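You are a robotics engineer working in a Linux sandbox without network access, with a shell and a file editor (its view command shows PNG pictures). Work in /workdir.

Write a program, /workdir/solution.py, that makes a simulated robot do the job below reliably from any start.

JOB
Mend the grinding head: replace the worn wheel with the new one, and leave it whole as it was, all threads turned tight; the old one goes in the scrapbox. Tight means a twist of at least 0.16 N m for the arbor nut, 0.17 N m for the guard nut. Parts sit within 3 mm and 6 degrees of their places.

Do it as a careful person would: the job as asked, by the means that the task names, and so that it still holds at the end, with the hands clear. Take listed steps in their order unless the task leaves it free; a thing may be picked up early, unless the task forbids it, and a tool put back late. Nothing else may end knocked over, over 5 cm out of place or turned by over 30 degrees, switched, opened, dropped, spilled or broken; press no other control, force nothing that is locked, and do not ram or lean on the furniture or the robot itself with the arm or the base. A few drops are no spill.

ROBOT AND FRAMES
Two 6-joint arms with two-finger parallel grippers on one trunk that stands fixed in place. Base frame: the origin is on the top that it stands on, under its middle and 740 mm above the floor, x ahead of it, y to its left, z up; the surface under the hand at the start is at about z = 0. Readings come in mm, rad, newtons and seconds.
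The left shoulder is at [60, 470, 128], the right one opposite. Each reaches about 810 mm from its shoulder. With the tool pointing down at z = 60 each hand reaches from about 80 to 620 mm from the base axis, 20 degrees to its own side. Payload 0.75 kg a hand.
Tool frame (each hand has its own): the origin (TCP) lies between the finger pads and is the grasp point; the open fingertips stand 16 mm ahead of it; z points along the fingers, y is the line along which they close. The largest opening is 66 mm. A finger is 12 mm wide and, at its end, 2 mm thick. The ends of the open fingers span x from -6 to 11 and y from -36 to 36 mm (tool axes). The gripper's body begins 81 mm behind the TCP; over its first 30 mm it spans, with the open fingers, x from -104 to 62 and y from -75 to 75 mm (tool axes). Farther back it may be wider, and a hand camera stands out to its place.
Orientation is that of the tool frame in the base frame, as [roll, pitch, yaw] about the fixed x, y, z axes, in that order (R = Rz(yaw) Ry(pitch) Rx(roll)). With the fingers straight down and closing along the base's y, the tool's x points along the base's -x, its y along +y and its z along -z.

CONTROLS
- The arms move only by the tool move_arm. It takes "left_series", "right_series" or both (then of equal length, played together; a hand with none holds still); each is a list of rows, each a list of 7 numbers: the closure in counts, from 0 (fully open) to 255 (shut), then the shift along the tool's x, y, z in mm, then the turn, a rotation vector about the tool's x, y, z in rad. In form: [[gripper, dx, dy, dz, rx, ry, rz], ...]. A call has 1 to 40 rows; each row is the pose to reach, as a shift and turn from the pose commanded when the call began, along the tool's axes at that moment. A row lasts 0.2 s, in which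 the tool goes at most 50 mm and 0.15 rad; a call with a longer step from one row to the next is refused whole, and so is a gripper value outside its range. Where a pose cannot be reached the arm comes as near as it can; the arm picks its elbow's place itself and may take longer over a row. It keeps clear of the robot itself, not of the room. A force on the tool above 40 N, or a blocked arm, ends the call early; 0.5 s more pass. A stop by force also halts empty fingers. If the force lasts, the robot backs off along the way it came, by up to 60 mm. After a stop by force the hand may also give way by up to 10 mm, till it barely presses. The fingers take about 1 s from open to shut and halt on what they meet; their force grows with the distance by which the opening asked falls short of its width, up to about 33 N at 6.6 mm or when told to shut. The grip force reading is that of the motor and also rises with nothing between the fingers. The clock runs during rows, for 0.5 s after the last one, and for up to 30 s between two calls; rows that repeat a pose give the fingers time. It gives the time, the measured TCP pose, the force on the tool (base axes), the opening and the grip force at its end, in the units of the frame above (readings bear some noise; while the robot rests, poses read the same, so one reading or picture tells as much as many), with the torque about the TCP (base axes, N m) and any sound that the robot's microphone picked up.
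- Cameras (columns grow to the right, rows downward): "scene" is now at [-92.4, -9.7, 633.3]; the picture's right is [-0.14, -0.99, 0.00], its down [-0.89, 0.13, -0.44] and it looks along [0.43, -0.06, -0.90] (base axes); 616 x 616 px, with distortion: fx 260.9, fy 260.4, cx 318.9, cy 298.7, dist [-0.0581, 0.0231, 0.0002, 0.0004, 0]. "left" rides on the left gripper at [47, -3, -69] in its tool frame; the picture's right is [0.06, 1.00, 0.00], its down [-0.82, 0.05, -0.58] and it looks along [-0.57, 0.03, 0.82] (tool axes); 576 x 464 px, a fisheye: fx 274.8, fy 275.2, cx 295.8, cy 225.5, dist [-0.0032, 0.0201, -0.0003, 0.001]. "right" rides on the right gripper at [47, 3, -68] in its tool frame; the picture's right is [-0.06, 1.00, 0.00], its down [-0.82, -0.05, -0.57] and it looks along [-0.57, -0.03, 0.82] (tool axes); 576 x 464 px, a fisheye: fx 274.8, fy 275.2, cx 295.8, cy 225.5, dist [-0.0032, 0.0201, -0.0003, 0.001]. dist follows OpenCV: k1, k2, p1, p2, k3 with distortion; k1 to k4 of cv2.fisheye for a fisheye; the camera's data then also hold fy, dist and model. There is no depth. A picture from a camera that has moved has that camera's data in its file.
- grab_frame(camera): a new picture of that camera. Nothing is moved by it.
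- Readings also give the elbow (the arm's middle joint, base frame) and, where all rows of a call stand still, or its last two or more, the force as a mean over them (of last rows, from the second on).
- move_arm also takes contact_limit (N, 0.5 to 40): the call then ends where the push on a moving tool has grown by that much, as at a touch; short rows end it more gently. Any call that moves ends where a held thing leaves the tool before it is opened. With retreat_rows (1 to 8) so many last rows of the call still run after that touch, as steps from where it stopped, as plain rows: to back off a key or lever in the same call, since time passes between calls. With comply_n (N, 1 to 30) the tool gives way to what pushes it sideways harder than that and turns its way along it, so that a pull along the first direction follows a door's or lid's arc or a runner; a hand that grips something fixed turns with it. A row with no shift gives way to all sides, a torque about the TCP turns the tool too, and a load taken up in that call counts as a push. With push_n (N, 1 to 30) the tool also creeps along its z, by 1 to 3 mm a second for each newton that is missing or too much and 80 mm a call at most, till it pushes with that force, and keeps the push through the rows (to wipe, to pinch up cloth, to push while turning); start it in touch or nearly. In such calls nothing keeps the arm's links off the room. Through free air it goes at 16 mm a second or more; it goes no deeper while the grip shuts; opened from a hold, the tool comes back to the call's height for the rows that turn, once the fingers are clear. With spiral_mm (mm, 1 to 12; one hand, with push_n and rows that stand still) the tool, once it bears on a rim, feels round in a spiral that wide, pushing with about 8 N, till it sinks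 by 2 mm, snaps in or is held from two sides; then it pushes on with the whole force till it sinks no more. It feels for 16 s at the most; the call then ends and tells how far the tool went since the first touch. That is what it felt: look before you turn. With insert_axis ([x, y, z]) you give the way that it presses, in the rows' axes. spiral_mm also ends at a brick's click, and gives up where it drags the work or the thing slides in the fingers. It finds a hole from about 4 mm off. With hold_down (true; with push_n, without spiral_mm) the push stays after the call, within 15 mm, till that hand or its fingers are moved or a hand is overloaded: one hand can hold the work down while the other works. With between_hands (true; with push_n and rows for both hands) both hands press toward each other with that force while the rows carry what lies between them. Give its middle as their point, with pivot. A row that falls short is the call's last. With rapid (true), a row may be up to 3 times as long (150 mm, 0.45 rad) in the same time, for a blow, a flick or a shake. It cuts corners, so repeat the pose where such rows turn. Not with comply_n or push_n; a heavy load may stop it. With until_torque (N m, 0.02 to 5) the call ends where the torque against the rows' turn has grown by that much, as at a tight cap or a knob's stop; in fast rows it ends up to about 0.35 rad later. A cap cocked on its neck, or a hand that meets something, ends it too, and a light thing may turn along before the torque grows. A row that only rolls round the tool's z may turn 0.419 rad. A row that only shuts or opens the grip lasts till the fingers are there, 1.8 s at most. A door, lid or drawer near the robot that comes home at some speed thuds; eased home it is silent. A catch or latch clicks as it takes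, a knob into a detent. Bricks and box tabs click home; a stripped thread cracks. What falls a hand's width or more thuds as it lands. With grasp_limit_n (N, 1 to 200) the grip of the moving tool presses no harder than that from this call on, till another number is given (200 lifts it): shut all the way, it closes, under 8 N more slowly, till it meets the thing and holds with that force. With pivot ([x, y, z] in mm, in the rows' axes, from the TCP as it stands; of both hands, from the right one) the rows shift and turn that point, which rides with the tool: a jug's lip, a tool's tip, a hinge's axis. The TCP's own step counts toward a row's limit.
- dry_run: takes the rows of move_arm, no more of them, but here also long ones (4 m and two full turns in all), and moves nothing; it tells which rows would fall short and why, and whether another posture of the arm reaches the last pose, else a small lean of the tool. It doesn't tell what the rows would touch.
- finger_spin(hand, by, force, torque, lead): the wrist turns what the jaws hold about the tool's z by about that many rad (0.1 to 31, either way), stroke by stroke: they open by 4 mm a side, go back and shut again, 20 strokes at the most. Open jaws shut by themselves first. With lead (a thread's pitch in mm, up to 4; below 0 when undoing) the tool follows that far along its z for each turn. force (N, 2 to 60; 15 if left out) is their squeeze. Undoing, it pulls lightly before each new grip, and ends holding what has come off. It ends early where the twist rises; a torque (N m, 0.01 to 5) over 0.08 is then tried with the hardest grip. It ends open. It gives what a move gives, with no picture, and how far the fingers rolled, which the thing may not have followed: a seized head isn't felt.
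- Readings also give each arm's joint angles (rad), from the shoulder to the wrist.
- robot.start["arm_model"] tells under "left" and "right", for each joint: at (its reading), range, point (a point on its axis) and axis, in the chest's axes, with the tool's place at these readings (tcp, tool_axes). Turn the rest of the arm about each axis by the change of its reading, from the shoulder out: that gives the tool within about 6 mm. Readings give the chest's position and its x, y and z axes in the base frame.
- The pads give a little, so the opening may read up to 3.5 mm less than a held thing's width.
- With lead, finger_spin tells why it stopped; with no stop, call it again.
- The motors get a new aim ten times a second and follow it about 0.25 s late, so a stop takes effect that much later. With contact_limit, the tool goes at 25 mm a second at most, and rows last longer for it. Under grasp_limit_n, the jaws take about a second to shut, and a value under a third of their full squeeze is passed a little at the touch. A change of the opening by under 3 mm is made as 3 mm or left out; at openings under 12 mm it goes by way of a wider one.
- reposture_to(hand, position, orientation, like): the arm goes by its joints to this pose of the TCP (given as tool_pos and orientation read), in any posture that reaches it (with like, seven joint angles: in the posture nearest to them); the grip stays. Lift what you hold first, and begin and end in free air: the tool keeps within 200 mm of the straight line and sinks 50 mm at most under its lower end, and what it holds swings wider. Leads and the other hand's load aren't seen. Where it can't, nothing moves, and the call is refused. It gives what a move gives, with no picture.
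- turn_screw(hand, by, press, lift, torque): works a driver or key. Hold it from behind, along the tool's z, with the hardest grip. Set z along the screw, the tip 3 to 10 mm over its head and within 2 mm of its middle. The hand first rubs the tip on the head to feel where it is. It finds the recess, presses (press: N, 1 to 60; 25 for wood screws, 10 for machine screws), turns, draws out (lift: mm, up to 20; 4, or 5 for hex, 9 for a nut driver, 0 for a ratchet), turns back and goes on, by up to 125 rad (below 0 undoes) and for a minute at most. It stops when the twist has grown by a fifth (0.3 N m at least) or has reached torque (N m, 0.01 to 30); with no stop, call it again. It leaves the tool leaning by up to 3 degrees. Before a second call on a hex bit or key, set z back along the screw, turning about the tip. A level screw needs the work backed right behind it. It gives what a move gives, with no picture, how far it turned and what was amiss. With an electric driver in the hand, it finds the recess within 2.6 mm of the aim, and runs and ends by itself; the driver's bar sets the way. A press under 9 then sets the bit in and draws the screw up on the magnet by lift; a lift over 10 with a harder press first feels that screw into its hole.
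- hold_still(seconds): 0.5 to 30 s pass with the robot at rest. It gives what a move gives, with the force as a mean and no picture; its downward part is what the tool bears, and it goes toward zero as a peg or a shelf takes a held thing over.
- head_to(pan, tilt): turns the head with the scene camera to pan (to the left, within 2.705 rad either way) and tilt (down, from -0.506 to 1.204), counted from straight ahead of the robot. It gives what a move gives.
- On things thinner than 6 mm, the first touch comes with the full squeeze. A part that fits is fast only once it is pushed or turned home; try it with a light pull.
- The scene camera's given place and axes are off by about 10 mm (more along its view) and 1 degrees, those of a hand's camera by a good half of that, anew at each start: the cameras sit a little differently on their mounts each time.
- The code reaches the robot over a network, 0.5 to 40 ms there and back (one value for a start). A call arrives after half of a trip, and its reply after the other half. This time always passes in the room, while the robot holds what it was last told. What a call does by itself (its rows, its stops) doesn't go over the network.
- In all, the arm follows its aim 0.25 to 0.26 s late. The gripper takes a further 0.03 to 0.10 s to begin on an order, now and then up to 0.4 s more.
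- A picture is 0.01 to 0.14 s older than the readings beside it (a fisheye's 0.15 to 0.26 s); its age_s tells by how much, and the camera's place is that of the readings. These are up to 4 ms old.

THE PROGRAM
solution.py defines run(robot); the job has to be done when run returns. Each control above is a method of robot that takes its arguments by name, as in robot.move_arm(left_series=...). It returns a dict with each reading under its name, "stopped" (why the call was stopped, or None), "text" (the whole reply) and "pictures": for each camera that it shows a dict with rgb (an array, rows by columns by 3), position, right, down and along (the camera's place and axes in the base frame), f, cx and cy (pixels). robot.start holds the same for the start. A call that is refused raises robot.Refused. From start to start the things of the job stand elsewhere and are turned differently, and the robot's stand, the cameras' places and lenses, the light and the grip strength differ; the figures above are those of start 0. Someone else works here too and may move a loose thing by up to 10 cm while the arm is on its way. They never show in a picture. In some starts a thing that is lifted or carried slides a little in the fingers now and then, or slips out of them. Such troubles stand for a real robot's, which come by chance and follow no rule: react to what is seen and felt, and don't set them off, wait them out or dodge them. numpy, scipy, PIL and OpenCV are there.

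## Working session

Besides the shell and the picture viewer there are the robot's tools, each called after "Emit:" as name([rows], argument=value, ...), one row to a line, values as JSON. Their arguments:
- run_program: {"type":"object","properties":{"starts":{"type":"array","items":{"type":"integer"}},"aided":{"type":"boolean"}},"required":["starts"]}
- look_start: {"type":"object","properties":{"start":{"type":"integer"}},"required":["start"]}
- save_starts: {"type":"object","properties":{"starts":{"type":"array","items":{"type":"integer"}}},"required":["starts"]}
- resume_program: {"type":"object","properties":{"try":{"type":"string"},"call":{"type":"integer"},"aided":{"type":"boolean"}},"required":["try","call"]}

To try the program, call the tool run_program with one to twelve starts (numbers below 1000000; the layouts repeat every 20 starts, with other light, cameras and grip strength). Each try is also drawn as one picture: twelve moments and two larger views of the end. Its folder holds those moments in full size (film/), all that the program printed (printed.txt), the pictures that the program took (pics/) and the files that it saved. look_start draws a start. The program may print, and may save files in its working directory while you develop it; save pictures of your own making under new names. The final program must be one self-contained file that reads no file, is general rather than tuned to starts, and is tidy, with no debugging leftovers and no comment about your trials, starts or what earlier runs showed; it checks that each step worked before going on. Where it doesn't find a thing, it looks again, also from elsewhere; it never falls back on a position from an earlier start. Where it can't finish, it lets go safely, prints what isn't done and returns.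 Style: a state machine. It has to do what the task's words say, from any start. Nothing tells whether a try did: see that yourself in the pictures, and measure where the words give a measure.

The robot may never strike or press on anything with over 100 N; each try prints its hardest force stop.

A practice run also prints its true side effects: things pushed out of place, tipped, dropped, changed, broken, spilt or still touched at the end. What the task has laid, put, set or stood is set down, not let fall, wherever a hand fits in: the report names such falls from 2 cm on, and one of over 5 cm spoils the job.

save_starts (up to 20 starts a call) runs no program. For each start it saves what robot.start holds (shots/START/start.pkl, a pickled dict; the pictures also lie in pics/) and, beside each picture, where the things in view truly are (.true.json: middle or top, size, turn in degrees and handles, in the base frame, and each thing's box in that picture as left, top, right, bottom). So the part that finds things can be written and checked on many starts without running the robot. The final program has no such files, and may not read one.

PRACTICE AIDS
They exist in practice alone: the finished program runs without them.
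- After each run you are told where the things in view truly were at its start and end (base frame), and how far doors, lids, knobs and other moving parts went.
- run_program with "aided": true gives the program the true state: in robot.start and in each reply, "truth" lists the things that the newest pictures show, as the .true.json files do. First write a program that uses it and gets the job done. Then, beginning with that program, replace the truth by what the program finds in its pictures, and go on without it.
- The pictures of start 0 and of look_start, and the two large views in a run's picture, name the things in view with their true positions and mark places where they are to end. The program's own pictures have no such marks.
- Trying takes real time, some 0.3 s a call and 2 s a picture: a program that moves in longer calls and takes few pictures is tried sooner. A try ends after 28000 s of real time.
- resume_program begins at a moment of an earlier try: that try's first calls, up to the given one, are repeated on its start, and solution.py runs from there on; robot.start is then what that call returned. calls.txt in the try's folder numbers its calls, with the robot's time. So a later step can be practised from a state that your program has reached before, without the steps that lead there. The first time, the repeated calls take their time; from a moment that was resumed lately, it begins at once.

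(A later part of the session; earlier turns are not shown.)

Emit:
run_program(starts=[0,2,3,4,7,8,9,13,14,16,17,19], aided=true)

```text
start 0: the program ran to its end; ended at 1173 s after 359 calls; force stops 0; side effects: none; picture: runs/024_start0/film.png
truly, at the start (base frame, mm): wheel guard middle [255.0, 65.0, 90.0], turned -90.0 degrees; new wheel middle [133.0, -8.0, 10.0], turned 102.0 degrees; guard nut middle [255.0, 139.0, 118.0], turned -90.0 degrees; guard nut middle [255.0, -9.0, 118.0], turned -90.0 degrees; worn wheel middle [255.0, 65.0, 55.0], turned -90.0 degrees; scrapbox top [221.0, -203.0, 4.0], turned -104.0 degrees; guard rest middle [341.0, 315.0, 42.0], turned -90.0 degrees; guard board middle [305.0, 315.0, 9.0], turned -90.0 degrees; scrapbox middle [221.0, -203.0, 18.0], turned -104.0 degrees; wheel change leaflet middle [560.0, 46.0, 133.0], turned -91.0 degrees
truly, at the end (base frame, mm): wheel guard middle [255.0, 65.0, 90.0], turned -90.0 degrees; new wheel middle [133.0, -8.0, 10.0], turned 102.0 degrees; outer flange middle [255.0, 65.0, 70.0], turned -90.0 degrees; arbor nut middle [255.0, 65.0, 84.0], turned -90.0 degrees; guard nut middle [268.0, 238.0, 19.0], turned 1.0 degrees; guard nut middle [71.0, -8.0, 9.0], turned -56.0 degrees; worn wheel middle [255.0, 65.0, 55.0], turned -90.0 degrees; scrapbox top [221.0, -203.0, 4.0], turned -104.0 degrees; guard rest middle [346.0, 312.0, 42.0], turned -84.0 degrees; guard board middle [305.0, 315.0, 9.0], turned -90.0 degrees; scrapbox middle [221.0, -203.0, 18.0], turned -104.0 degrees
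left guard nut off: the left guard nut slipped out of the fingers
right guard nut off: the right guard nut is nowhere in view
right guard nut off: the right guard nut is nowhere in view
right guard nut off: the right guard nut is nowhere in view
right guard nut off: the right guard nut is nowhere in view
right guard nut off: the right guard nut is nowhere in view
right guard nut off: the right guard nut is nowhere in view
Not done: right guard nut off, guard off, arbor nut off, flange off, worn wheel in the scrapbox, new wheel on,
END c359 real2456

start 2: the program ran to its end; ended at 1574 s after 479 calls; force stops 0; side effects: none; picture: runs/024_start2/film.png
truly, at the start (base frame, mm): wheel guard middle [255.0, 65.0, 90.0], turned -90.0 degrees; new wheel middle [132.0, 61.0, 10.0], turned -66.0 degrees; guard nut middle [255.0, 139.0, 118.0], turned -90.0 degrees; guard nut middle [255.0, -9.0, 118.0], turned -90.0 degrees; worn wheel middle [255.0, 65.0, 55.0], turned -90.0 degrees; scrapbox top [219.0, -191.0, 4.0], turned 120.0 degrees; guard rest middle [341.0, 315.0, 42.0], turned -90.0 degrees; scrapbox middle [219.0, -191.0, 18.0], turned 120.0 degrees; guard board middle [305.0, 315.0, 9.0], turned -90.0 degrees; wheel change leaflet middle [565.0, -38.0, 133.0], turned -91.0 degrees
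truly, at the end (base frame, mm): wheel guard middle [342.0, 315.0, 59.0], turned -90.0 degrees; new wheel middle [132.0, 61.0, 10.0], turned -66.0 degrees; outer flange middle [255.0, 65.0, 70.0], turned -90.0 degrees; arbor nut middle [190.0, 65.0, 16.0], turned -72.0 degrees; guard nut middle [351.0, 140.0, 9.0], turned 165.0 degrees; guard nut middle [142.0, -41.0, 9.0], turned -118.0 degrees; worn wheel middle [255.0, 65.0, 55.0], turned -90.0 degrees; scrapbox top [219.0, -191.0, 4.0], turned 120.0 degrees; guard rest middle [341.0, 315.0, 42.0], turned -90.0 degrees; guard board middle [305.0, 315.0, 9.0], turned -90.0 degrees; scrapbox middle [219.0, -191.0, 18.0], turned 120.0 degrees
GOT rigunu in 28 [0] ] tilt0
arbor nut off: the arbor nut is nowhere in view
arbor nut off: the arbor nut is nowhere in view
arbor nut off: the arbor nut is nowhere in view
arbor nut off: the arbor nut is nowhere in view
arbor nut off: the arbor nut is nowhere in view
arbor nut off: no hand can get at the arbor nut
Not done: arbor nut off, flange off, worn wheel in the scrapbox, new wheel on, flange on, arbor nut on, guard 
END c479 real2776

start 3: the program ran to its end; ended at 2076 s after 692 calls; force stops 0; side effects: none; picture: runs/024_start3/film.png
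truly, at the start (base frame, mm): wheel guard middle [255.0, 65.0, 90.0], turned -90.0 degrees; new wheel middle [233.0, -215.0, 10.0], turned -67.0 degrees; guard nut middle [255.0, 139.0, 118.0], turned -90.0 degrees; guard nut middle [255.0, -9.0, 118.0], turned -90.0 degrees; worn wheel middle [255.0, 65.0, 55.0], turned -90.0 degrees; scrapbox top [390.0, -175.0, 4.0], turned -87.0 degrees; guard rest middle [341.0, 315.0, 42.0], turned -90.0 degrees; scrapbox middle [390.0, -175.0, 18.0], turned -87.0 degrees; guard board middle [305.0, 315.0, 9.0], turned -90.0 degrees; wheel change leaflet middle [593.0, -3.0, 133.0], turned -91.0 degrees
truly, at the end (base frame, mm): wheel guard middle [343.0, 316.0, 59.0], turned -90.0 degrees; new wheel middle [233.0, -215.0, 10.0], turned -67.0 degrees; outer flange middle [255.0, 65.0, 70.0], turned -90.0 degrees; arbor nut middle [48.0, 68.0, 8.0], turned 95.0 degrees; guard nut middle [165.0, 143.0, 9.0], turned -15.0 degrees; guard nut middle [210.0, -79.0, 9.0], turned -94.0 degrees; worn wheel middle [255.0, 65.0, 55.0], turned -90.0 degrees; scrapbox top [389.0, -177.0, 4.0], turned -86.0 degrees; guard rest middle [341.0, 315.0, 42.0], turned -90.0 degrees; guard board middle [305.0, 315.0, 9.0], turned -90.0 degrees; scrapbox middle [389.0, -177.0, 18.0], turned -86.0 degrees
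right guard nut off: the right guard nut slipped out of the fingers
right guard nut off: the right arm was stopped: stopped in row 7 (right hand): the held thing left the tool; t
GOT rigunu in 139 [180, 93, 51, 0] ] tilt0
arbor nut off: the arbor nut is nowhere in view
arbor nut off: the arbor nut is nowhere in view
arbor nut off: the arbor nut is nowhere in view
arbor nut off: the arbor nut is nowhere in view
arbor nut off: the arbor nut is nowhere in view
arbor nut off: the arbor nut is nowhere in view
Not done: arbor nut off, flange off, worn wheel in the scrapbox, new wheel on, flange on, arbor nut on, guard 
END c692 real3223

start 4: the program ran to its end; ended at 1596 s after 429 calls; force stops 0; side effects: none; picture: runs/024_start4/film.png
truly, at the start (base frame, mm): wheel guard middle [255.0, 65.0, 90.0], turned -90.0 degrees; new wheel middle [396.0, -104.0, 10.0], turned 94.0 degrees; guard nut middle [255.0, 139.0, 118.0], turned -90.0 degrees; guard nut middle [255.0, -9.0, 118.0], turned -90.0 degrees; worn wheel middle [255.0, 65.0, 55.0], turned -90.0 degrees; scrapbox top [272.0, -162.0, 4.0], turned -6.0 degrees; scrapbox middle [272.0, -162.0, 18.0], turned -6.0 degrees; guard rest middle [341.0, 315.0, 42.0], turned -90.0 degrees; guard board middle [305.0, 315.0, 9.0], turned -90.0 degrees; wheel change leaflet middle [585.0, 1.0, 133.0], turned -92.0 degrees
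truly, at the end (base frame, mm): 
right guard nut off: the right guard nut is nowhere in view
right guard nut off: the right guard nut is nowhere in view
right guard nut off: the right guard nut is nowhere in view
right guard nut off: the right guard nut is nowhere in view
right guard nut off: the right guard nut is nowhere in view
right guard nut off: the right guard nut is nowhere in view
Not done: right guard nut off, guard off, arbor nut off, flange off, worn wheel in the scrapbox, new wheel on,
END c429 real2891

start 7: the program ran to its end; ended at 1543 s after 404 calls; force stops 0; side effects: none; picture: runs/024_start7/film.png
truly, at the start (base frame, mm): wheel guard middle [255.0, 65.0, 90.0], turned -90.0 degrees; new wheel middle [351.0, -86.0, 10.0], turned -91.0 degrees; guard nut middle [255.0, 139.0, 118.0], turned -90.0 degrees; guard nut middle [255.0, -9.0, 118.0], turned -90.0 degrees; worn wheel middle [255.0, 65.0, 55.0], turned -90.0 degrees; scrapbox top [199.0, -155.0, 4.0], turned -125.0 degrees; guard rest middle [341.0, 315.0, 42.0], turned -90.0 degrees; scrapbox middle [199.0, -155.0, 18.0], turned -125.0 degrees; guard board middle [305.0, 315.0, 9.0], turned -90.0 degrees; wheel change leaflet middle [537.0, -57.0, 133.0], turned -83.0 degrees
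truly, at the end (base frame, mm): wheel guard middle [255.0, 65.0, 90.0], turned -90.0 degrees; new wheel middle [351.0, -86.0, 10.0], turned -91.0 degrees; outer flange middle [255.0, 65.0, 70.0], turned -90.0 degrees; arbor nut middle [255.0, 65.0, 84.0], turned -90.0 degrees; guard nut middle [161.0, 143.0, 9.0], turned -17.0 degrees; guard nut middle [13.0, -114.0, 12.0], turned -10.0 degrees; worn wheel middle [255.0, 65.0, 55.0], turned -90.0 degrees; scrapbox top [200.0, -157.0, 4.0], turned -126.0 degrees; guard rest middle [341.0, 315.0, 42.0], turned -90.0 degrees; guard board middle [305.0, 315.0, 9.0], turned -90.0 degrees; scrapbox middle [200.0, -157.0, 18.0], turned -126.0 degrees; wheel change leaflet middle [537.0, -57.0, 133.0], turned -83.0 degrees
right guard nut off: the right guard nut is nowhere in view
right guard nut off: the right guard nut is nowhere in view
right guard nut off: the right guard nut is nowhere in view
right guard nut off: the right guard nut is nowhere in view
right guard nut off: the right guard nut is nowhere in view
right guard nut off: the right guard nut is nowhere in view
Not done: right guard nut off, guard off, arbor nut off, flange off, worn wheel in the scrapbox, new wheel on,
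END c404 real2893

start 8: the program ran to its end; ended at 1885 s after 973 calls; force stops 0; side effects: none; picture: runs/024_start8/film.png
truly, at the start (base frame, mm): wheel guard middle [255.0, 65.0, 90.0], turned -90.0 degrees; new wheel middle [360.0, -25.0, 10.0], turned 170.0 degrees; guard nut middle [255.0, 139.0, 118.0], turned -90.0 degrees; guard nut middle [255.0, -9.0, 118.0], turned -90.0 degrees; worn wheel middle [255.0, 65.0, 55.0], turned -90.0 degrees; scrapbox top [303.0, -166.0, 4.0], turned -131.0 degrees; guard rest middle [341.0, 315.0, 42.0], turned -90.0 degrees; scrapbox middle [303.0, -166.0, 18.0], turned -131.0 degrees; wheel change leaflet middle [532.0, -47.0, 133.0], turned -97.0 degrees; guard board middle [305.0, 315.0, 9.0], turned -90.0 degrees
truly, at the end (base frame, mm): wheel guard middle [255.0, 66.0, 90.0], turned -90.0 degrees; new wheel middle [255.0, 65.0, 55.0], turned 155.0 degrees; outer flange middle [255.0, 65.0, 70.0], turned -57.0 degrees; guard nut middle [255.0, 139.0, 118.0], turned -12.0 degrees; guard nut middle [255.0, -9.0, 119.0], turned -143.0 degrees; worn wheel middle [305.0, -162.0, 14.0], turned 104.0 degrees; scrapbox top [303.0, -166.0, 4.0], turned -131.0 degrees; guard rest middle [341.0, 315.0, 42.0], turned -90.0 degrees; guard board middle [305.0, 315.0, 9.0], turned -90.0 degrees; scrapbox middle [303.0, -166.0, 18.0], turned -131.0 degrees
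GOT rigunu in 26 [0] ] tilt0
GOT arnu in 99 [180, 90, 0] ] tilt0
GOT fl in 22 [0] tilt180
GOT wowh in 23 [0] 
GOT newh in 20 [0] 
The new wheel is on, the nuts are tight and the worn wheel is in the scrapbox.
END c973 real2710

start 9: the program ran to its end; ended at 1312 s after 415 calls; force stops 0; side effects: none; picture: runs/024_start9/film.png
truly, at the start (base frame, mm): wheel guard middle [255.0, 65.0, 90.0], turned -90.0 degrees; new wheel middle [304.0, -85.0, 10.0], turned 15.0 degrees; guard nut middle [255.0, 139.0, 118.0], turned -90.0 degrees; guard nut middle [255.0, -9.0, 118.0], turned -90.0 degrees; worn wheel middle [255.0, 65.0, 55.0], turned -90.0 degrees; scrapbox top [136.0, -180.0, 4.0], turned -73.0 degrees; guard rest middle [341.0, 315.0, 42.0], turned -90.0 degrees; guard board middle [305.0, 315.0, 9.0], turned -90.0 degrees; scrapbox middle [136.0, -180.0, 18.0], turned -73.0 degrees; wheel change leaflet middle [567.0, -24.0, 133.0], turned -98.0 degrees
truly, at the end (base frame, mm): 
GOT rigunu in 32 ['?', 0] ] tilt0
arbor nut off: the arbor nut is nowhere in view
arbor nut off: the arbor nut is nowhere in view
arbor nut off: the arbor nut is nowhere in view
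arbor nut off: the arbor nut is nowhere in view
arbor nut off: the arbor nut is nowhere in view
arbor nut off: the arbor nut is nowhere in view
Not done: arbor nut off, flange off, worn wheel in the scrapbox, new wheel on, flange on, arbor nut on, guard 
END c415 real2481

start 13: the program ran to its end; ended at 2143 s after 743 calls; force stops 0; side effects: worn wheel was dropped, not set down; picture: runs/024_start13/film.png
truly, at the start (base frame, mm): wheel guard middle [255.0, 65.0, 90.0], turned -90.0 degrees; new wheel middle [142.0, -56.0, 10.0], turned 175.0 degrees; guard nut middle [255.0, 139.0, 118.0], turned -90.0 degrees; guard nut middle [255.0, -9.0, 118.0], turned -90.0 degrees; worn wheel middle [255.0, 65.0, 55.0], turned -90.0 degrees; scrapbox top [311.0, -250.0, 4.0], turned -60.0 degrees; guard rest middle [341.0, 315.0, 42.0], turned -90.0 degrees; guard board middle [305.0, 315.0, 9.0], turned -90.0 degrees; scrapbox middle [311.0, -250.0, 18.0], turned -60.0 degrees; wheel change leaflet middle [512.0, -27.0, 133.0], turned -91.0 degrees
truly, at the end (base frame, mm): wheel guard middle [342.0, 315.0, 59.0], turned -90.0 degrees; new wheel middle [142.0, -56.0, 10.0], turned 175.0 degrees; outer flange middle [116.0, 183.0, 6.0], turned -106.0 degrees; arbor nut middle [147.0, 42.0, 8.0], turned 2.0 degrees; guard nut middle [239.0, -101.0, 9.0], turned -77.0 degrees; worn wheel middle [144.0, 126.0, 22.0], turned 162.0 degrees; scrapbox top [311.0, -250.0, 4.0], turned -60.0 degrees; guard rest middle [341.0, 315.0, 42.0], turned -90.0 degrees; guard board middle [305.0, 315.0, 9.0], turned -90.0 degrees; scrapbox middle [311.0, -250.0, 18.0], turned -60.0 degrees
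GOT rigunu in 50 [0] ] tilt0
GOT arnu in 127 [180, 87, 89, 0] ] tilt0
flange off: the flange is nowhere in view
flange off: the flange is nowhere in view
flange off: the flange is nowhere in view
flange off: no hand can get at the flange
worn wheel in the scrapbox: there is no free place for the worn wheel
worn wheel in the scrapbox: there is no free place for the worn wheel
worn wheel in the scrapbox: there is no free place for the worn wheel
worn wheel in the scrapbox: there is no free place for the worn wheel
worn wheel in the scrapbox: there is no free place for the worn wheel
worn wheel in the scrapbox: there is no free place for the worn wheel
the right hand finds no free way
the right hand finds no free way
Not done: worn wheel in the scrapbox, new wheel on, flange on, arbor nut on, guard on, right guard nut on, lef
END c743 real3242

start 14: the program ran to its end; ended at 2210 s after 1160 calls; force stops 0; side effects: none; picture: runs/024_start14/film.png
truly, at the start (base frame, mm): wheel guard middle [255.0, 65.0, 90.0], turned -90.0 degrees; new wheel middle [113.0, -35.0, 10.0], turned -141.0 degrees; guard nut middle [255.0, 139.0, 118.0], turned -90.0 degrees; guard nut middle [255.0, -9.0, 118.0], turned -90.0 degrees; worn wheel middle [255.0, 65.0, 55.0], turned -90.0 degrees; scrapbox top [192.0, -226.0, 4.0], turned -157.0 degrees; scrapbox middle [192.0, -226.0, 18.0], turned -157.0 degrees; guard rest middle [341.0, 315.0, 42.0], turned -90.0 degrees; guard board middle [305.0, 315.0, 9.0], turned -90.0 degrees; wheel change leaflet middle [594.0, -58.0, 133.0], turned -91.0 degrees
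truly, at the end (base frame, mm): wheel guard middle [254.0, 64.0, 90.0], turned -90.0 degrees; new wheel middle [255.0, 65.0, 55.0], turned -56.0 degrees; outer flange middle [255.0, 65.0, 70.0], turned -172.0 degrees; guard nut middle [255.0, 139.0, 118.0], turned 167.0 degrees; guard nut middle [255.0, -9.0, 119.0], turned 29.0 degrees; worn wheel middle [194.0, -222.0, 14.0], turned -16.0 degrees; scrapbox top [192.0, -226.0, 4.0], turned -157.0 degrees; guard rest middle [341.0, 315.0, 42.0], turned -90.0 degrees; guard board middle [305.0, 315.0, 9.0], turned -90.0 degrees; scrapbox middle [192.0, -226.0, 18.0], turned -157.0 degrees
right guard nut off: the left hand finds no free way
GOT arnu in 99 [180, 90, 0] ] tilt1
GOT fl in 33 [0] ] tilt0
GOT wowh in 57 [91] tilt180
GOT newh in 25 [0] tilt180
The new wheel is on, the nuts are tight and the worn wheel is in the scrapbox.
END c1160 real3183

start 16: the program ran to its end; ended at 570 s after 179 calls; force stops 0; side effects: none; picture: runs/024_start16/film.png
truly, at the start (base frame, mm): wheel guard middle [255.0, 65.0, 90.0], turned -90.0 degrees; new wheel middle [372.0, 33.0, 10.0], turned -177.0 degrees; guard nut middle [255.0, 139.0, 118.0], turned -90.0 degrees; guard nut middle [255.0, -9.0, 118.0], turned -90.0 degrees; worn wheel middle [255.0, 65.0, 55.0], turned -90.0 degrees; scrapbox top [144.0, -143.0, 4.0], turned 53.0 degrees; guard rest middle [341.0, 315.0, 42.0], turned -90.0 degrees; scrapbox middle [144.0, -143.0, 18.0], turned 53.0 degrees; wheel change leaflet middle [540.0, 71.0, 133.0], turned -90.0 degrees; guard board middle [305.0, 315.0, 9.0], turned -90.0 degrees
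truly, at the end (base frame, mm): 
right guard nut off: no hand can get at the right guard nut
right guard nut off: no hand can get at the right guard nut
right guard nut off: no hand can get at the right guard nut
right guard nut off: no hand can get at the right guard nut
right guard nut off: no hand can get at the right guard nut
right guard nut off: no hand can get at the right guard nut
Not done: right guard nut off, guard off, arbor nut off, flange off, worn wheel in the scrapbox, new wheel on,
END c179 real1144

start 17: the program ran to its end; ended at 1233 s after 533 calls; force stops 0; side effects: none; picture: runs/024_start17/film.png
truly, at the start (base frame, mm): wheel guard middle [255.0, 65.0, 90.0], turned -90.0 degrees; new wheel middle [340.0, -1.0, 10.0], turned -178.0 degrees; guard nut middle [255.0, 139.0, 118.0], turned -90.0 degrees; guard nut middle [255.0, -9.0, 118.0], turned -90.0 degrees; worn wheel middle [255.0, 65.0, 55.0], turned -90.0 degrees; scrapbox top [281.0, -230.0, 4.0], turned -89.0 degrees; guard rest middle [341.0, 315.0, 42.0], turned -90.0 degrees; scrapbox middle [281.0, -230.0, 18.0], turned -89.0 degrees; wheel change leaflet middle [519.0, -51.0, 133.0], turned -79.0 degrees; guard board middle [305.0, 315.0, 9.0], turned -90.0 degrees
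truly, at the end (base frame, mm): wheel guard middle [342.0, 315.0, 59.0], turned -90.0 degrees; new wheel middle [340.0, -1.0, 10.0], turned -178.0 degrees; outer flange middle [145.0, 51.0, 6.0], turned -133.0 degrees; arbor nut middle [144.0, -98.0, 8.0], turned 134.0 degrees; guard nut middle [161.0, 140.0, 9.0], turned -18.0 degrees; guard nut middle [159.0, -37.0, 9.0], turned -17.0 degrees; worn wheel middle [122.0, 23.0, 16.0], turned -161.0 degrees; scrapbox top [281.0, -230.0, 4.0], turned -89.0 degrees; guard rest middle [341.0, 315.0, 42.0], turned -90.0 degrees; guard board middle [305.0, 315.0, 9.0], turned -90.0 degrees; scrapbox middle [281.0, -230.0, 18.0], turned -89.0 degrees
GOT rigunu in 62 [90, 0] ] tilt0
GOT arnu in 94 [180, 91, 0] ] tilt0
GOT fl in 23 [0] ] tilt0
worn wheel in the scrapbox: there is no free place for the worn wheel
worn wheel in the scrapbox: there is no free place for the worn wheel
worn wheel in the scrapbox: there is no free place for the worn wheel
worn wheel in the scrapbox: there is no free place for the worn wheel
worn wheel in the scrapbox: there is no free place for the worn wheel
worn wheel in the scrapbox: there is no free place for the worn wheel
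the worn wheel is nowhere in view
Not done: worn wheel in the scrapbox, new wheel on, flange on, arbor nut on, guard on, right guard nut on, lef
END c533 real1980

start 19: the program ran to its end; ended at 2891 s after 897 calls; force stops 0; side effects: none; picture: runs/024_start19/film.png
truly, at the start (base frame, mm): wheel guard middle [255.0, 65.0, 90.0], turned -90.0 degrees; new wheel middle [274.0, -120.0, 10.0], turned -158.0 degrees; guard nut middle [255.0, 139.0, 118.0], turned -90.0 degrees; guard nut middle [255.0, -9.0, 118.0], turned -90.0 degrees; worn wheel middle [255.0, 65.0, 55.0], turned -90.0 degrees; scrapbox top [242.0, -263.0, 4.0], turned -120.0 degrees; guard rest middle [341.0, 315.0, 42.0], turned -90.0 degrees; guard board middle [305.0, 315.0, 9.0], turned -90.0 degrees; scrapbox middle [242.0, -263.0, 18.0], turned -120.0 degrees; wheel change leaflet middle [555.0, 65.0, 133.0], turned -96.0 degrees
truly, at the end (base frame, mm): wheel guard middle [341.0, 318.0, 59.0], turned -90.0 degrees; new wheel middle [194.0, -129.0, 10.0], turned -161.0 degrees; outer flange middle [210.0, 80.0, 31.0], turned -70.0 degrees; arbor nut middle [155.0, 8.0, 8.0], turned 153.0 degrees; guard nut middle [156.0, 141.0, 9.0], turned -15.0 degrees; guard nut middle [138.0, -83.0, 9.0], turned -5.0 degrees; worn wheel middle [255.0, 65.0, 55.0], turned -90.0 degrees; scrapbox top [242.0, -263.0, 4.0], turned -120.0 degrees; guard rest middle [341.0, 315.0, 42.0], turned -90.0 degrees; guard board middle [305.0, 315.0, 9.0], turned -90.0 degrees; scrapbox middle [242.0, -263.0, 18.0], turned -120.0 degrees
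GOT rigunu in 104 [180, 88, 0] ] tilt0
GOT arnu in 58 [0] ] tilt0
flange off: the flange is nowhere in view
flange off: the flange is nowhere in view
flange off: the flange is nowhere in view
flange off: no hand can get at the flange
flange off: the flange is nowhere in view
flange off: the flange is nowhere in view
Not done: flange off, worn wheel in the scrapbox, new wheel on, flange on, arbor nut on, guard on, right guard
END c897 real3843
```

```bash
cd /workdir; ls; wc -l src/*.py; cat dev/build.sh; ls runs | tail -20
```

```text
__pycache__
dev
pics
runs
shots
solution.py
src
src_012b
src_019
start0
view
  112 src/a_geom.py
  209 src/b_parts.py
  261 src/c_vision.py
  279 src/d_arm.py
  390 src/e_cell.py
  470 src/f_job.py
 1721 total
#!/bin/bash
# build.sh [resume checkpoint] [until state]
cd /workdir; cat src/*.py dev/dbg.py > solution.py
echo "RESUME = '$1'; UNTIL = '$2'" >> solution.py
python3 -m py_compile solution.py
021_start11
021_start15
021_start3
021_start4
021_start5
021_start7
022_start15
023_start15
024_start0
024_start13
024_start14
024_start16
024_start17
024_start19
024_start2
024_start3
024_start4
024_start7
024_start8
024_start9
```

```bash
cd /workdir; cat src/a_geom.py src/b_parts.py
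```

```text
"""Changes the wheel of the grinding head.

All work is done in the frame of the head: origin on the bench under the arbor, y along the guard, z up (mm).
The hand cameras fit edge models of the parts; that tells where the parts are and corrects the arms' readings.
"""
from functools import partial

import cv2
import numpy as np
from scipy.linalg import block_diag
from scipy.spatial.transform import Rotation

# ---------------------------------------------------------------- geometry

DOWN = np.diag([-1.0, 1.0, -1.0])
UP = np.array([0.0, 0.0, 1.0])


class Trouble(Exception):
    """A step did not work."""


def rot(vector):
    return cv2.Rodrigues(np.asarray(vector, float))[0]


def rotvec(matrix):
    return Rotation.from_matrix(matrix).as_rotvec()


def pose(rotation, position):
    out = np.eye(4)
    out[:3, :3], out[:3, 3] = rotation, position
    return out


def at(x, y, z, yaw=0.0):
    return pose(rot([0, 0, yaw]), [x, y, z])


def spun(frame, angle):
    return pose(rot([0, 0, angle]) @ frame[:3, :3], frame[:3, 3])


def twist(x):
    return pose(rot(x[3:6]), x[:3])


def untwist(frame):
    return np.r_[frame[:3, 3], rotvec(frame[:3, :3])]


def inv(frame):
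    return pose(frame[:3, :3].T, -frame[:3, :3].T @ frame[:3, 3])


def apply(frame, points):
    return np.asarray(points, float) @ frame[:3, :3].T + frame[:3, 3]


def shifted(frame, x=0.0, y=0.0, z=0.0):
    return pose(frame[:3, :3], frame[:3, 3] + [x, y, z])


def tipped(yaw, lean):
    return rot([0, 0, yaw]) @ rot([0, lean, 0])


def hand_down(position, yaw, lean=0.0):
    return pose(tipped(yaw, lean) @ DOWN, position)


def backed(tool, distance):
    return tool @ at(0, 0, -distance)


def heading(frame):
    """Turn about the vertical of a part or tool whose y axis is level."""
    return np.arctan2(-frame[0, 1], frame[1, 1])


def tilt(frame):
    """How far a part is tipped over about its y axis."""
    return np.arctan2(-frame[2, 0], frame[2, 2])


def is_upright(frame):
    return frame[2, 2] > np.cos(0.2)


def is_level(frame):
    """Whether a part stands upright or upside down."""
    return abs(frame[2, 2]) > np.cos(0.2)


def wrap(angle):
    return (angle + np.pi) % (2 * np.pi) - np.pi


def norm(vectors):
    return np.sqrt(np.einsum('...i,...i', vectors, vectors))


def difference(target, frame):
    return np.r_[target[:3, 3] - frame[:3, 3], rotvec(target[:3, :3] @ frame[:3, :3].T)]


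def apart(one, other):
    """Distance along the bench."""
    return norm(one[:2, 3] - other[:2, 3])


# ---------------------------------------------------------------- shapes of the parts

COLOURS = {'wood': (150, 112, 62), 'lit wood': (188, 140, 78), 'green': (98, 115, 92), 'orange': (190, 68, 24), 'black': (42, 40, 38),
           'steel': (128, 120, 102), 'screw': (170, 165, 150), 'brass': (135, 95, 18), 'worn': (70, 60, 52),
           'faded': (62, 66, 70), 'pink': (215, 130, 130), 'blue': (55, 100, 140), 'red': (120, 24, 20),
           'hole': (40, 32, 25), 'paper': (215, 210, 195), 'unknown': (0, 0, 0)}
MATERIALS = list(COLOURS)
LOG_COLOURS = np.log(np.array(list(COLOURS.values())) + 8.0)
WOOD, UNKNOWN = MATERIALS.index('wood'), MATERIALS.index('unknown')


class Block:
    def __init__(self, material, low, high):
        self.material, self.low, self.high = MATERIALS.index(material), np.array(low, float), np.array(high, float)

    def span(self, origin, rays):
        a, b = (self.low - origin) / rays, (self.high - origin) / rays
        return np.minimum(a, b).max(1), np.maximum(a, b).min(1)

    def outline(self, eye):
        points, tangents = [], []
        flat = self.high[2] - self.low[2] < 0.5
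        for axis in range(3 - flat):
            length = self.high[axis] - self.low[axis]
            count = int(np.clip(length / 3.7 + 0.13, 2, 40))
            for first in (self.low, self.high):
                for second in (self.low, self.high):
                    line = np.tile(first, (count, 1))
                    line[:, (axis + 2) % 3] = second[(axis + 2) % 3]
                    line[:, axis] = self.low[axis] + length * (np.arange(count) + 0.5) / count
                    if not flat or line[0, 2] == self.high[2]:
                        points.append(line)
                        tangents.append(np.tile(np.eye(3)[axis], (count, 1)))
        return np.vstack(points), np.vstack(tangents)

    def cloud(self):
        ticks = [np.linspace(low, high, int((high - low) / 8) + 2) for low, high in zip(self.low, self.high)]
        points = np.stack(np.meshgrid(*ticks), -1).reshape(-1, 3)
        return points[((points == self.low) | (points == self.high)).any(1)]


class Round:
    """An upright cylinder, or a cone where the top has a radius of its own."""

    def __init__(self, material, radius, bottom, top, x=0.0, y=0.0, top_radius=None):
        self.material, self.radius, self.bottom, self.top = MATERIALS.index(material), radius, bottom, top
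        self.middle = np.array([x, y], float)
        self.slope = 0.0 if top_radius is None else (top_radius - radius) / (top - bottom)
        self.low, self.high = np.r_[self.middle - radius, bottom], np.r_[self.middle + radius, top]

    def radius_at(self, z):
        return self.radius + self.slope * (z - self.bottom)

    def span(self, origin, rays):
        low, high = (self.bottom - origin[2]) / rays[:, 2], (self.top - origin[2]) / rays[:, 2]
        offset, radius, growth = origin[:2] - self.middle, self.radius_at(origin[2]), self.slope * rays[:, 2]
        a = rays[:, 0] ** 2 + rays[:, 1] ** 2 - growth ** 2
        b = rays[:, :2] @ offset - radius * growth
        root = np.sqrt(b * b - a * (offset @ offset - radius ** 2))
        enter = np.where((a > 0) | (growth > 0), (-b - root) / a, -np.inf)
        leave = np.where((a > 0) | (growth < 0), (-b + root) / a, np.inf)
        return np.maximum(np.minimum(low, high), enter), np.minimum(np.maximum(low, high), leave)

    def surface(self, angle, z):
        angle, z = np.broadcast_arrays(angle, z)
        radius = self.radius_at(z)
        return np.c_[self.middle[0] + radius * np.cos(angle), self.middle[1] + radius * np.sin(angle), z]

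    def outline(self, eye):
        points, tangents = [], []
        angles = np.linspace(0, 2 * np.pi, int(np.clip(self.radius * 3.3 + 0.137, 12, 60)), endpoint=False)
        for z in (self.top, self.bottom)[:1 + (self.top - self.bottom > 0.5)]:
            points.append(self.surface(angles, z))
            tangents.append(np.c_[-np.sin(angles), np.cos(angles), 0 * angles])
        count = int((self.top - self.bottom) / 2.3 + 0.137)
        if count:
            heights = self.bottom + (self.top - self.bottom) * (np.arange(count) + 0.5) / count
            offset = eye[:2] - self.middle
            aside = np.arccos(np.clip(self.radius_at(eye[2]) / (norm(offset) + 1e-6), -1, 1))
            for angle in np.arctan2(offset[1], offset[0]) + np.array([-aside, aside]):
                points.append(self.surface(angle, heights))
                tangents.append(np.tile([self.slope * np.cos(angle), self.slope * np.sin(angle), 1], (count, 1)))
        return np.vstack(points), np.vstack(tangents)

    def cloud(self):
        angles, heights = np.meshgrid(np.linspace(0, 2 * np.pi, int(self.radius) + 5),
                                      np.linspace(self.bottom, self.top, int((self.top - self.bottom) / 8) + 2))
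        rim = self.surface(angles.ravel(), heights.ravel())
        return np.vstack([rim, [[*self.middle, z] for z in heights[:, 0]]])


def timber(low, high):
    """A wooden block; it stands out from the bench only by its brighter top."""
    return [Block('wood', low, high), Block('lit wood', [*low[:2], high[2]], [*high[:2], high[2] + 0.01])]


POST_Y = 74.0
STUD_TOP = 127.0
SPINDLE_TOP = 90.0
PLATE_TOP = 13.7
BOARD_TOP = 10.0
REST_ON_BOARD = at(40, 0, BOARD_TOP)
GUARD_ON_REST = at(-1, 0, 64)
BOX_FLOOR = 4.0
THREAD_TURNS = 6.2
NUT_ON_BOTH_RIMS = 0.985
DISC_ON_AN_EDGE = 0.45

HEAD = [Block('green', [-54.3, -99, 0], [54.3, 99, PLATE_TOP]), Round('green', 36, PLATE_TOP, 34, top_radius=32),
        Block('unknown', [-54.5, -48, 0], [-53.3, 48, 12.7]), Block('unknown', [30, -9, 15], [52, 9, 32]),
        Round('steel', 18, 39, 45), Round('steel', 8, 45, 72), Round('steel', 5, 72, SPINDLE_TOP),
        *[Round('screw', 4.5, PLATE_TOP, 15.4, x, y) for x in (-43.2, 43.2) for y in (-88.2, 88.2)],
        *[Round('steel', 8.9, PLATE_TOP, 105, 0, y) for y in (-POST_Y, POST_Y)],
        *[Round('unknown', 3, 105, STUD_TOP, 0, y) for y in (-POST_Y, POST_Y)]]
GUARD = [Block('orange', [-15.9, -90, 0], [15.9, 90, 5]), Round('orange', 41.8, -2.8, 0),
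         Round('black', 6.7, 5, 16), Round('black', 12.7, 16, 28), Round('black', 12.7, 28, 30.3, top_radius=10.8),
         Block('unknown', [0, -42, -60], [12, -38, -3]), Block('unknown', [0, 38, -60], [12, 42, -3]),
         Block('unknown', [12, -40, -60], [30, -28, -3]), Block('unknown', [12, 28, -60], [30, 40, -3]),
         Block('unknown', [28, -30, -60], [42, 30, -3])]
GUARD_NUT = [Round('black', 8.3, 0, 5.9), Round('black', 12.2, 5.9, 16.3),
             *[Round('black', 3.7, z, z + 0.01) for z in (-0.01, 16.3)]]
ARBOR_NUT = [Round('brass', 10, 0, 7.5), Round('brass', 15, 7.5, 17.5),
             *[Round('brass', 5.8, z, z + 0.01) for z in (-0.01, 17.5)]]
FLANGE = [Round('steel', 18, 0, 10), Round('steel', 8.8, 10, 10.01)]
WORN_WHEEL = [Round('worn', 27.5, 0, 19.9), Round('faded', 19.5, 19.9, 19.95), Round('faded', 8.6, 19.95, 19.96)]
NEW_WHEEL = [Round('pink', 28, 0, 19.5), Round('blue', 19.3, 19.5, 19.55), Round('hole', 8.5, 19.55, 19.6)]
SCRAPBOX = [Block('red', [-60, -60, 0], [60, 60, BOX_FLOOR]),
            *[Block('red', [x - 2, -60, 0], [x + 2, 60, 35]) for x in (-58, 58)],
            *[Block('red', [-60, y - 2, 0], [60, y + 2, 35]) for y in (-58, 58)],
            *[Block('unknown', [x - 0.2, -45, 0], [x + 0.2, 45, 30]) for x in (-60.2, 60.2)],
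            *[Block('unknown', [-45, y - 0.2, 0], [45, y + 0.2, 30]) for y in (-60.2, 60.2)]]
BOARD = [*timber([-110, -115, 0], [110, 115, BOARD_TOP]),
         *[Round('unknown', 2.5, BOARD_TOP, 18, -76, y) for y in (26, 76)]]
REST = timber([-26, -66, 0], [-19, 66, 20]) + timber([-18, -66, 0], [18, -50, 64]) + timber([-18, 50, 0], [18, 66, 64])
LEAFLET = [Block('paper', [0, -210, 0], [1, 210, 297])]
LEAFLET_LEAN = twist([0, 0, 0, 0, 0.47, 0])
TRUNK = [Round('unknown', 38, 0, 40), *[Round('unknown', 28, z, z + 60, -0.145 * (z + 30)) for z in range(40, 400, 60)]]


class Part:
    """A thing with its shape and its pose: in the head's frame, or in the tool's frame of the arm that holds it."""

    def __init__(self, name, solids, place=None):
        self.name, self.solids, self.pose = name, solids, place
        self.holder, self.seated, self.lost, self.round = None, False, False, False
        self.cloud = np.vstack([solid.cloud() for solid in solids])
        self.top = self.cloud[:, 2].max()

    def places_on_pin(self):
        return []

    def is_on_pin(self, place):
        return any(norm((place - other)[:3, 3]) < 5.5 for other in self.places_on_pin()) and is_upright(place)

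    def lies_loose(self, place):
        """Whether it is a round piece off its pin, which may lie in any way."""
        return self.round and not self.is_on_pin(place)

    def move_to(self, place):
        self.pose, self.seated, self.lost = self.tidied(place), self.is_on_pin(place), False

    def tidied(self, place):
        """The same lie, with the y axis level if the part is round."""
        axis = place[:3, 2]
        if not self.round:
            return place
        if is_upright(place):
            return at(*place[:3, 3], heading(place))
        return pose(tipped(np.arctan2(axis[1], axis[0]), np.pi if is_level(place) else np.arccos(axis[2])), place[:3, 3])


class Piece(Part):
    """A part that the hands take.

    level: its height on the head. pin: the top of the pin that it slides over. width: what the fingers close on.
    waist, grip: the heights over its origin of the middle of that, and of the grasp point. pitch: that of its thread.
    """

    def __init__(self, name, solids, y, level, pin, width, waist, grip, pitch=0.0):
        super().__init__(name, solids, at(0, y, level))
        self.seat, self.pin, self.width, self.waist, self.grip, self.pitch = self.pose, pin, width, waist, grip, pitch
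        self.seated, self.round, self.gripped = True, solids is not GUARD, None

    def places_on_pin(self):
        return [shifted(self.seat, z=z) for z in np.arange(0, self.pin - self.seat[2, 3], 4.0)]

    def over_seat(self):
        return shifted(self.seat, z=self.pin + 4 - self.seat[2, 3])

    def landing(self):
        """Where it comes to rest when it is slid over its pin: a nut does so on the start of its thread."""
        return shifted(self.seat, z=THREAD_TURNS * self.pitch)

    def middle(self, place):
        return apply(place, self.waist * UP)

    def bottom(self, place):
        return apply(place, self.cloud)[:, 2].min()

    def laid(self, rotation, spot):
        """Its pose when it lies on that spot, turned so."""
        place = pose(rotation, spot - rotation @ UP * self.waist)
        return shifted(place, z=spot[2] - self.bottom(place))

    def postures(self, count):
        """The ways in which it may come to lie after a fall; the tipped ones in so many directions."""
        level = [tipped(0, 0), tipped(0, np.pi)][:1 + bool(self.pitch)]
        return level + [tipped(yaw, lean) for yaw in np.arange(count) * 2 * np.pi / count
                        for lean in (NUT_ON_BOTH_RIMS if self.pitch else DISC_ON_AN_EDGE, np.pi / 2)]
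```

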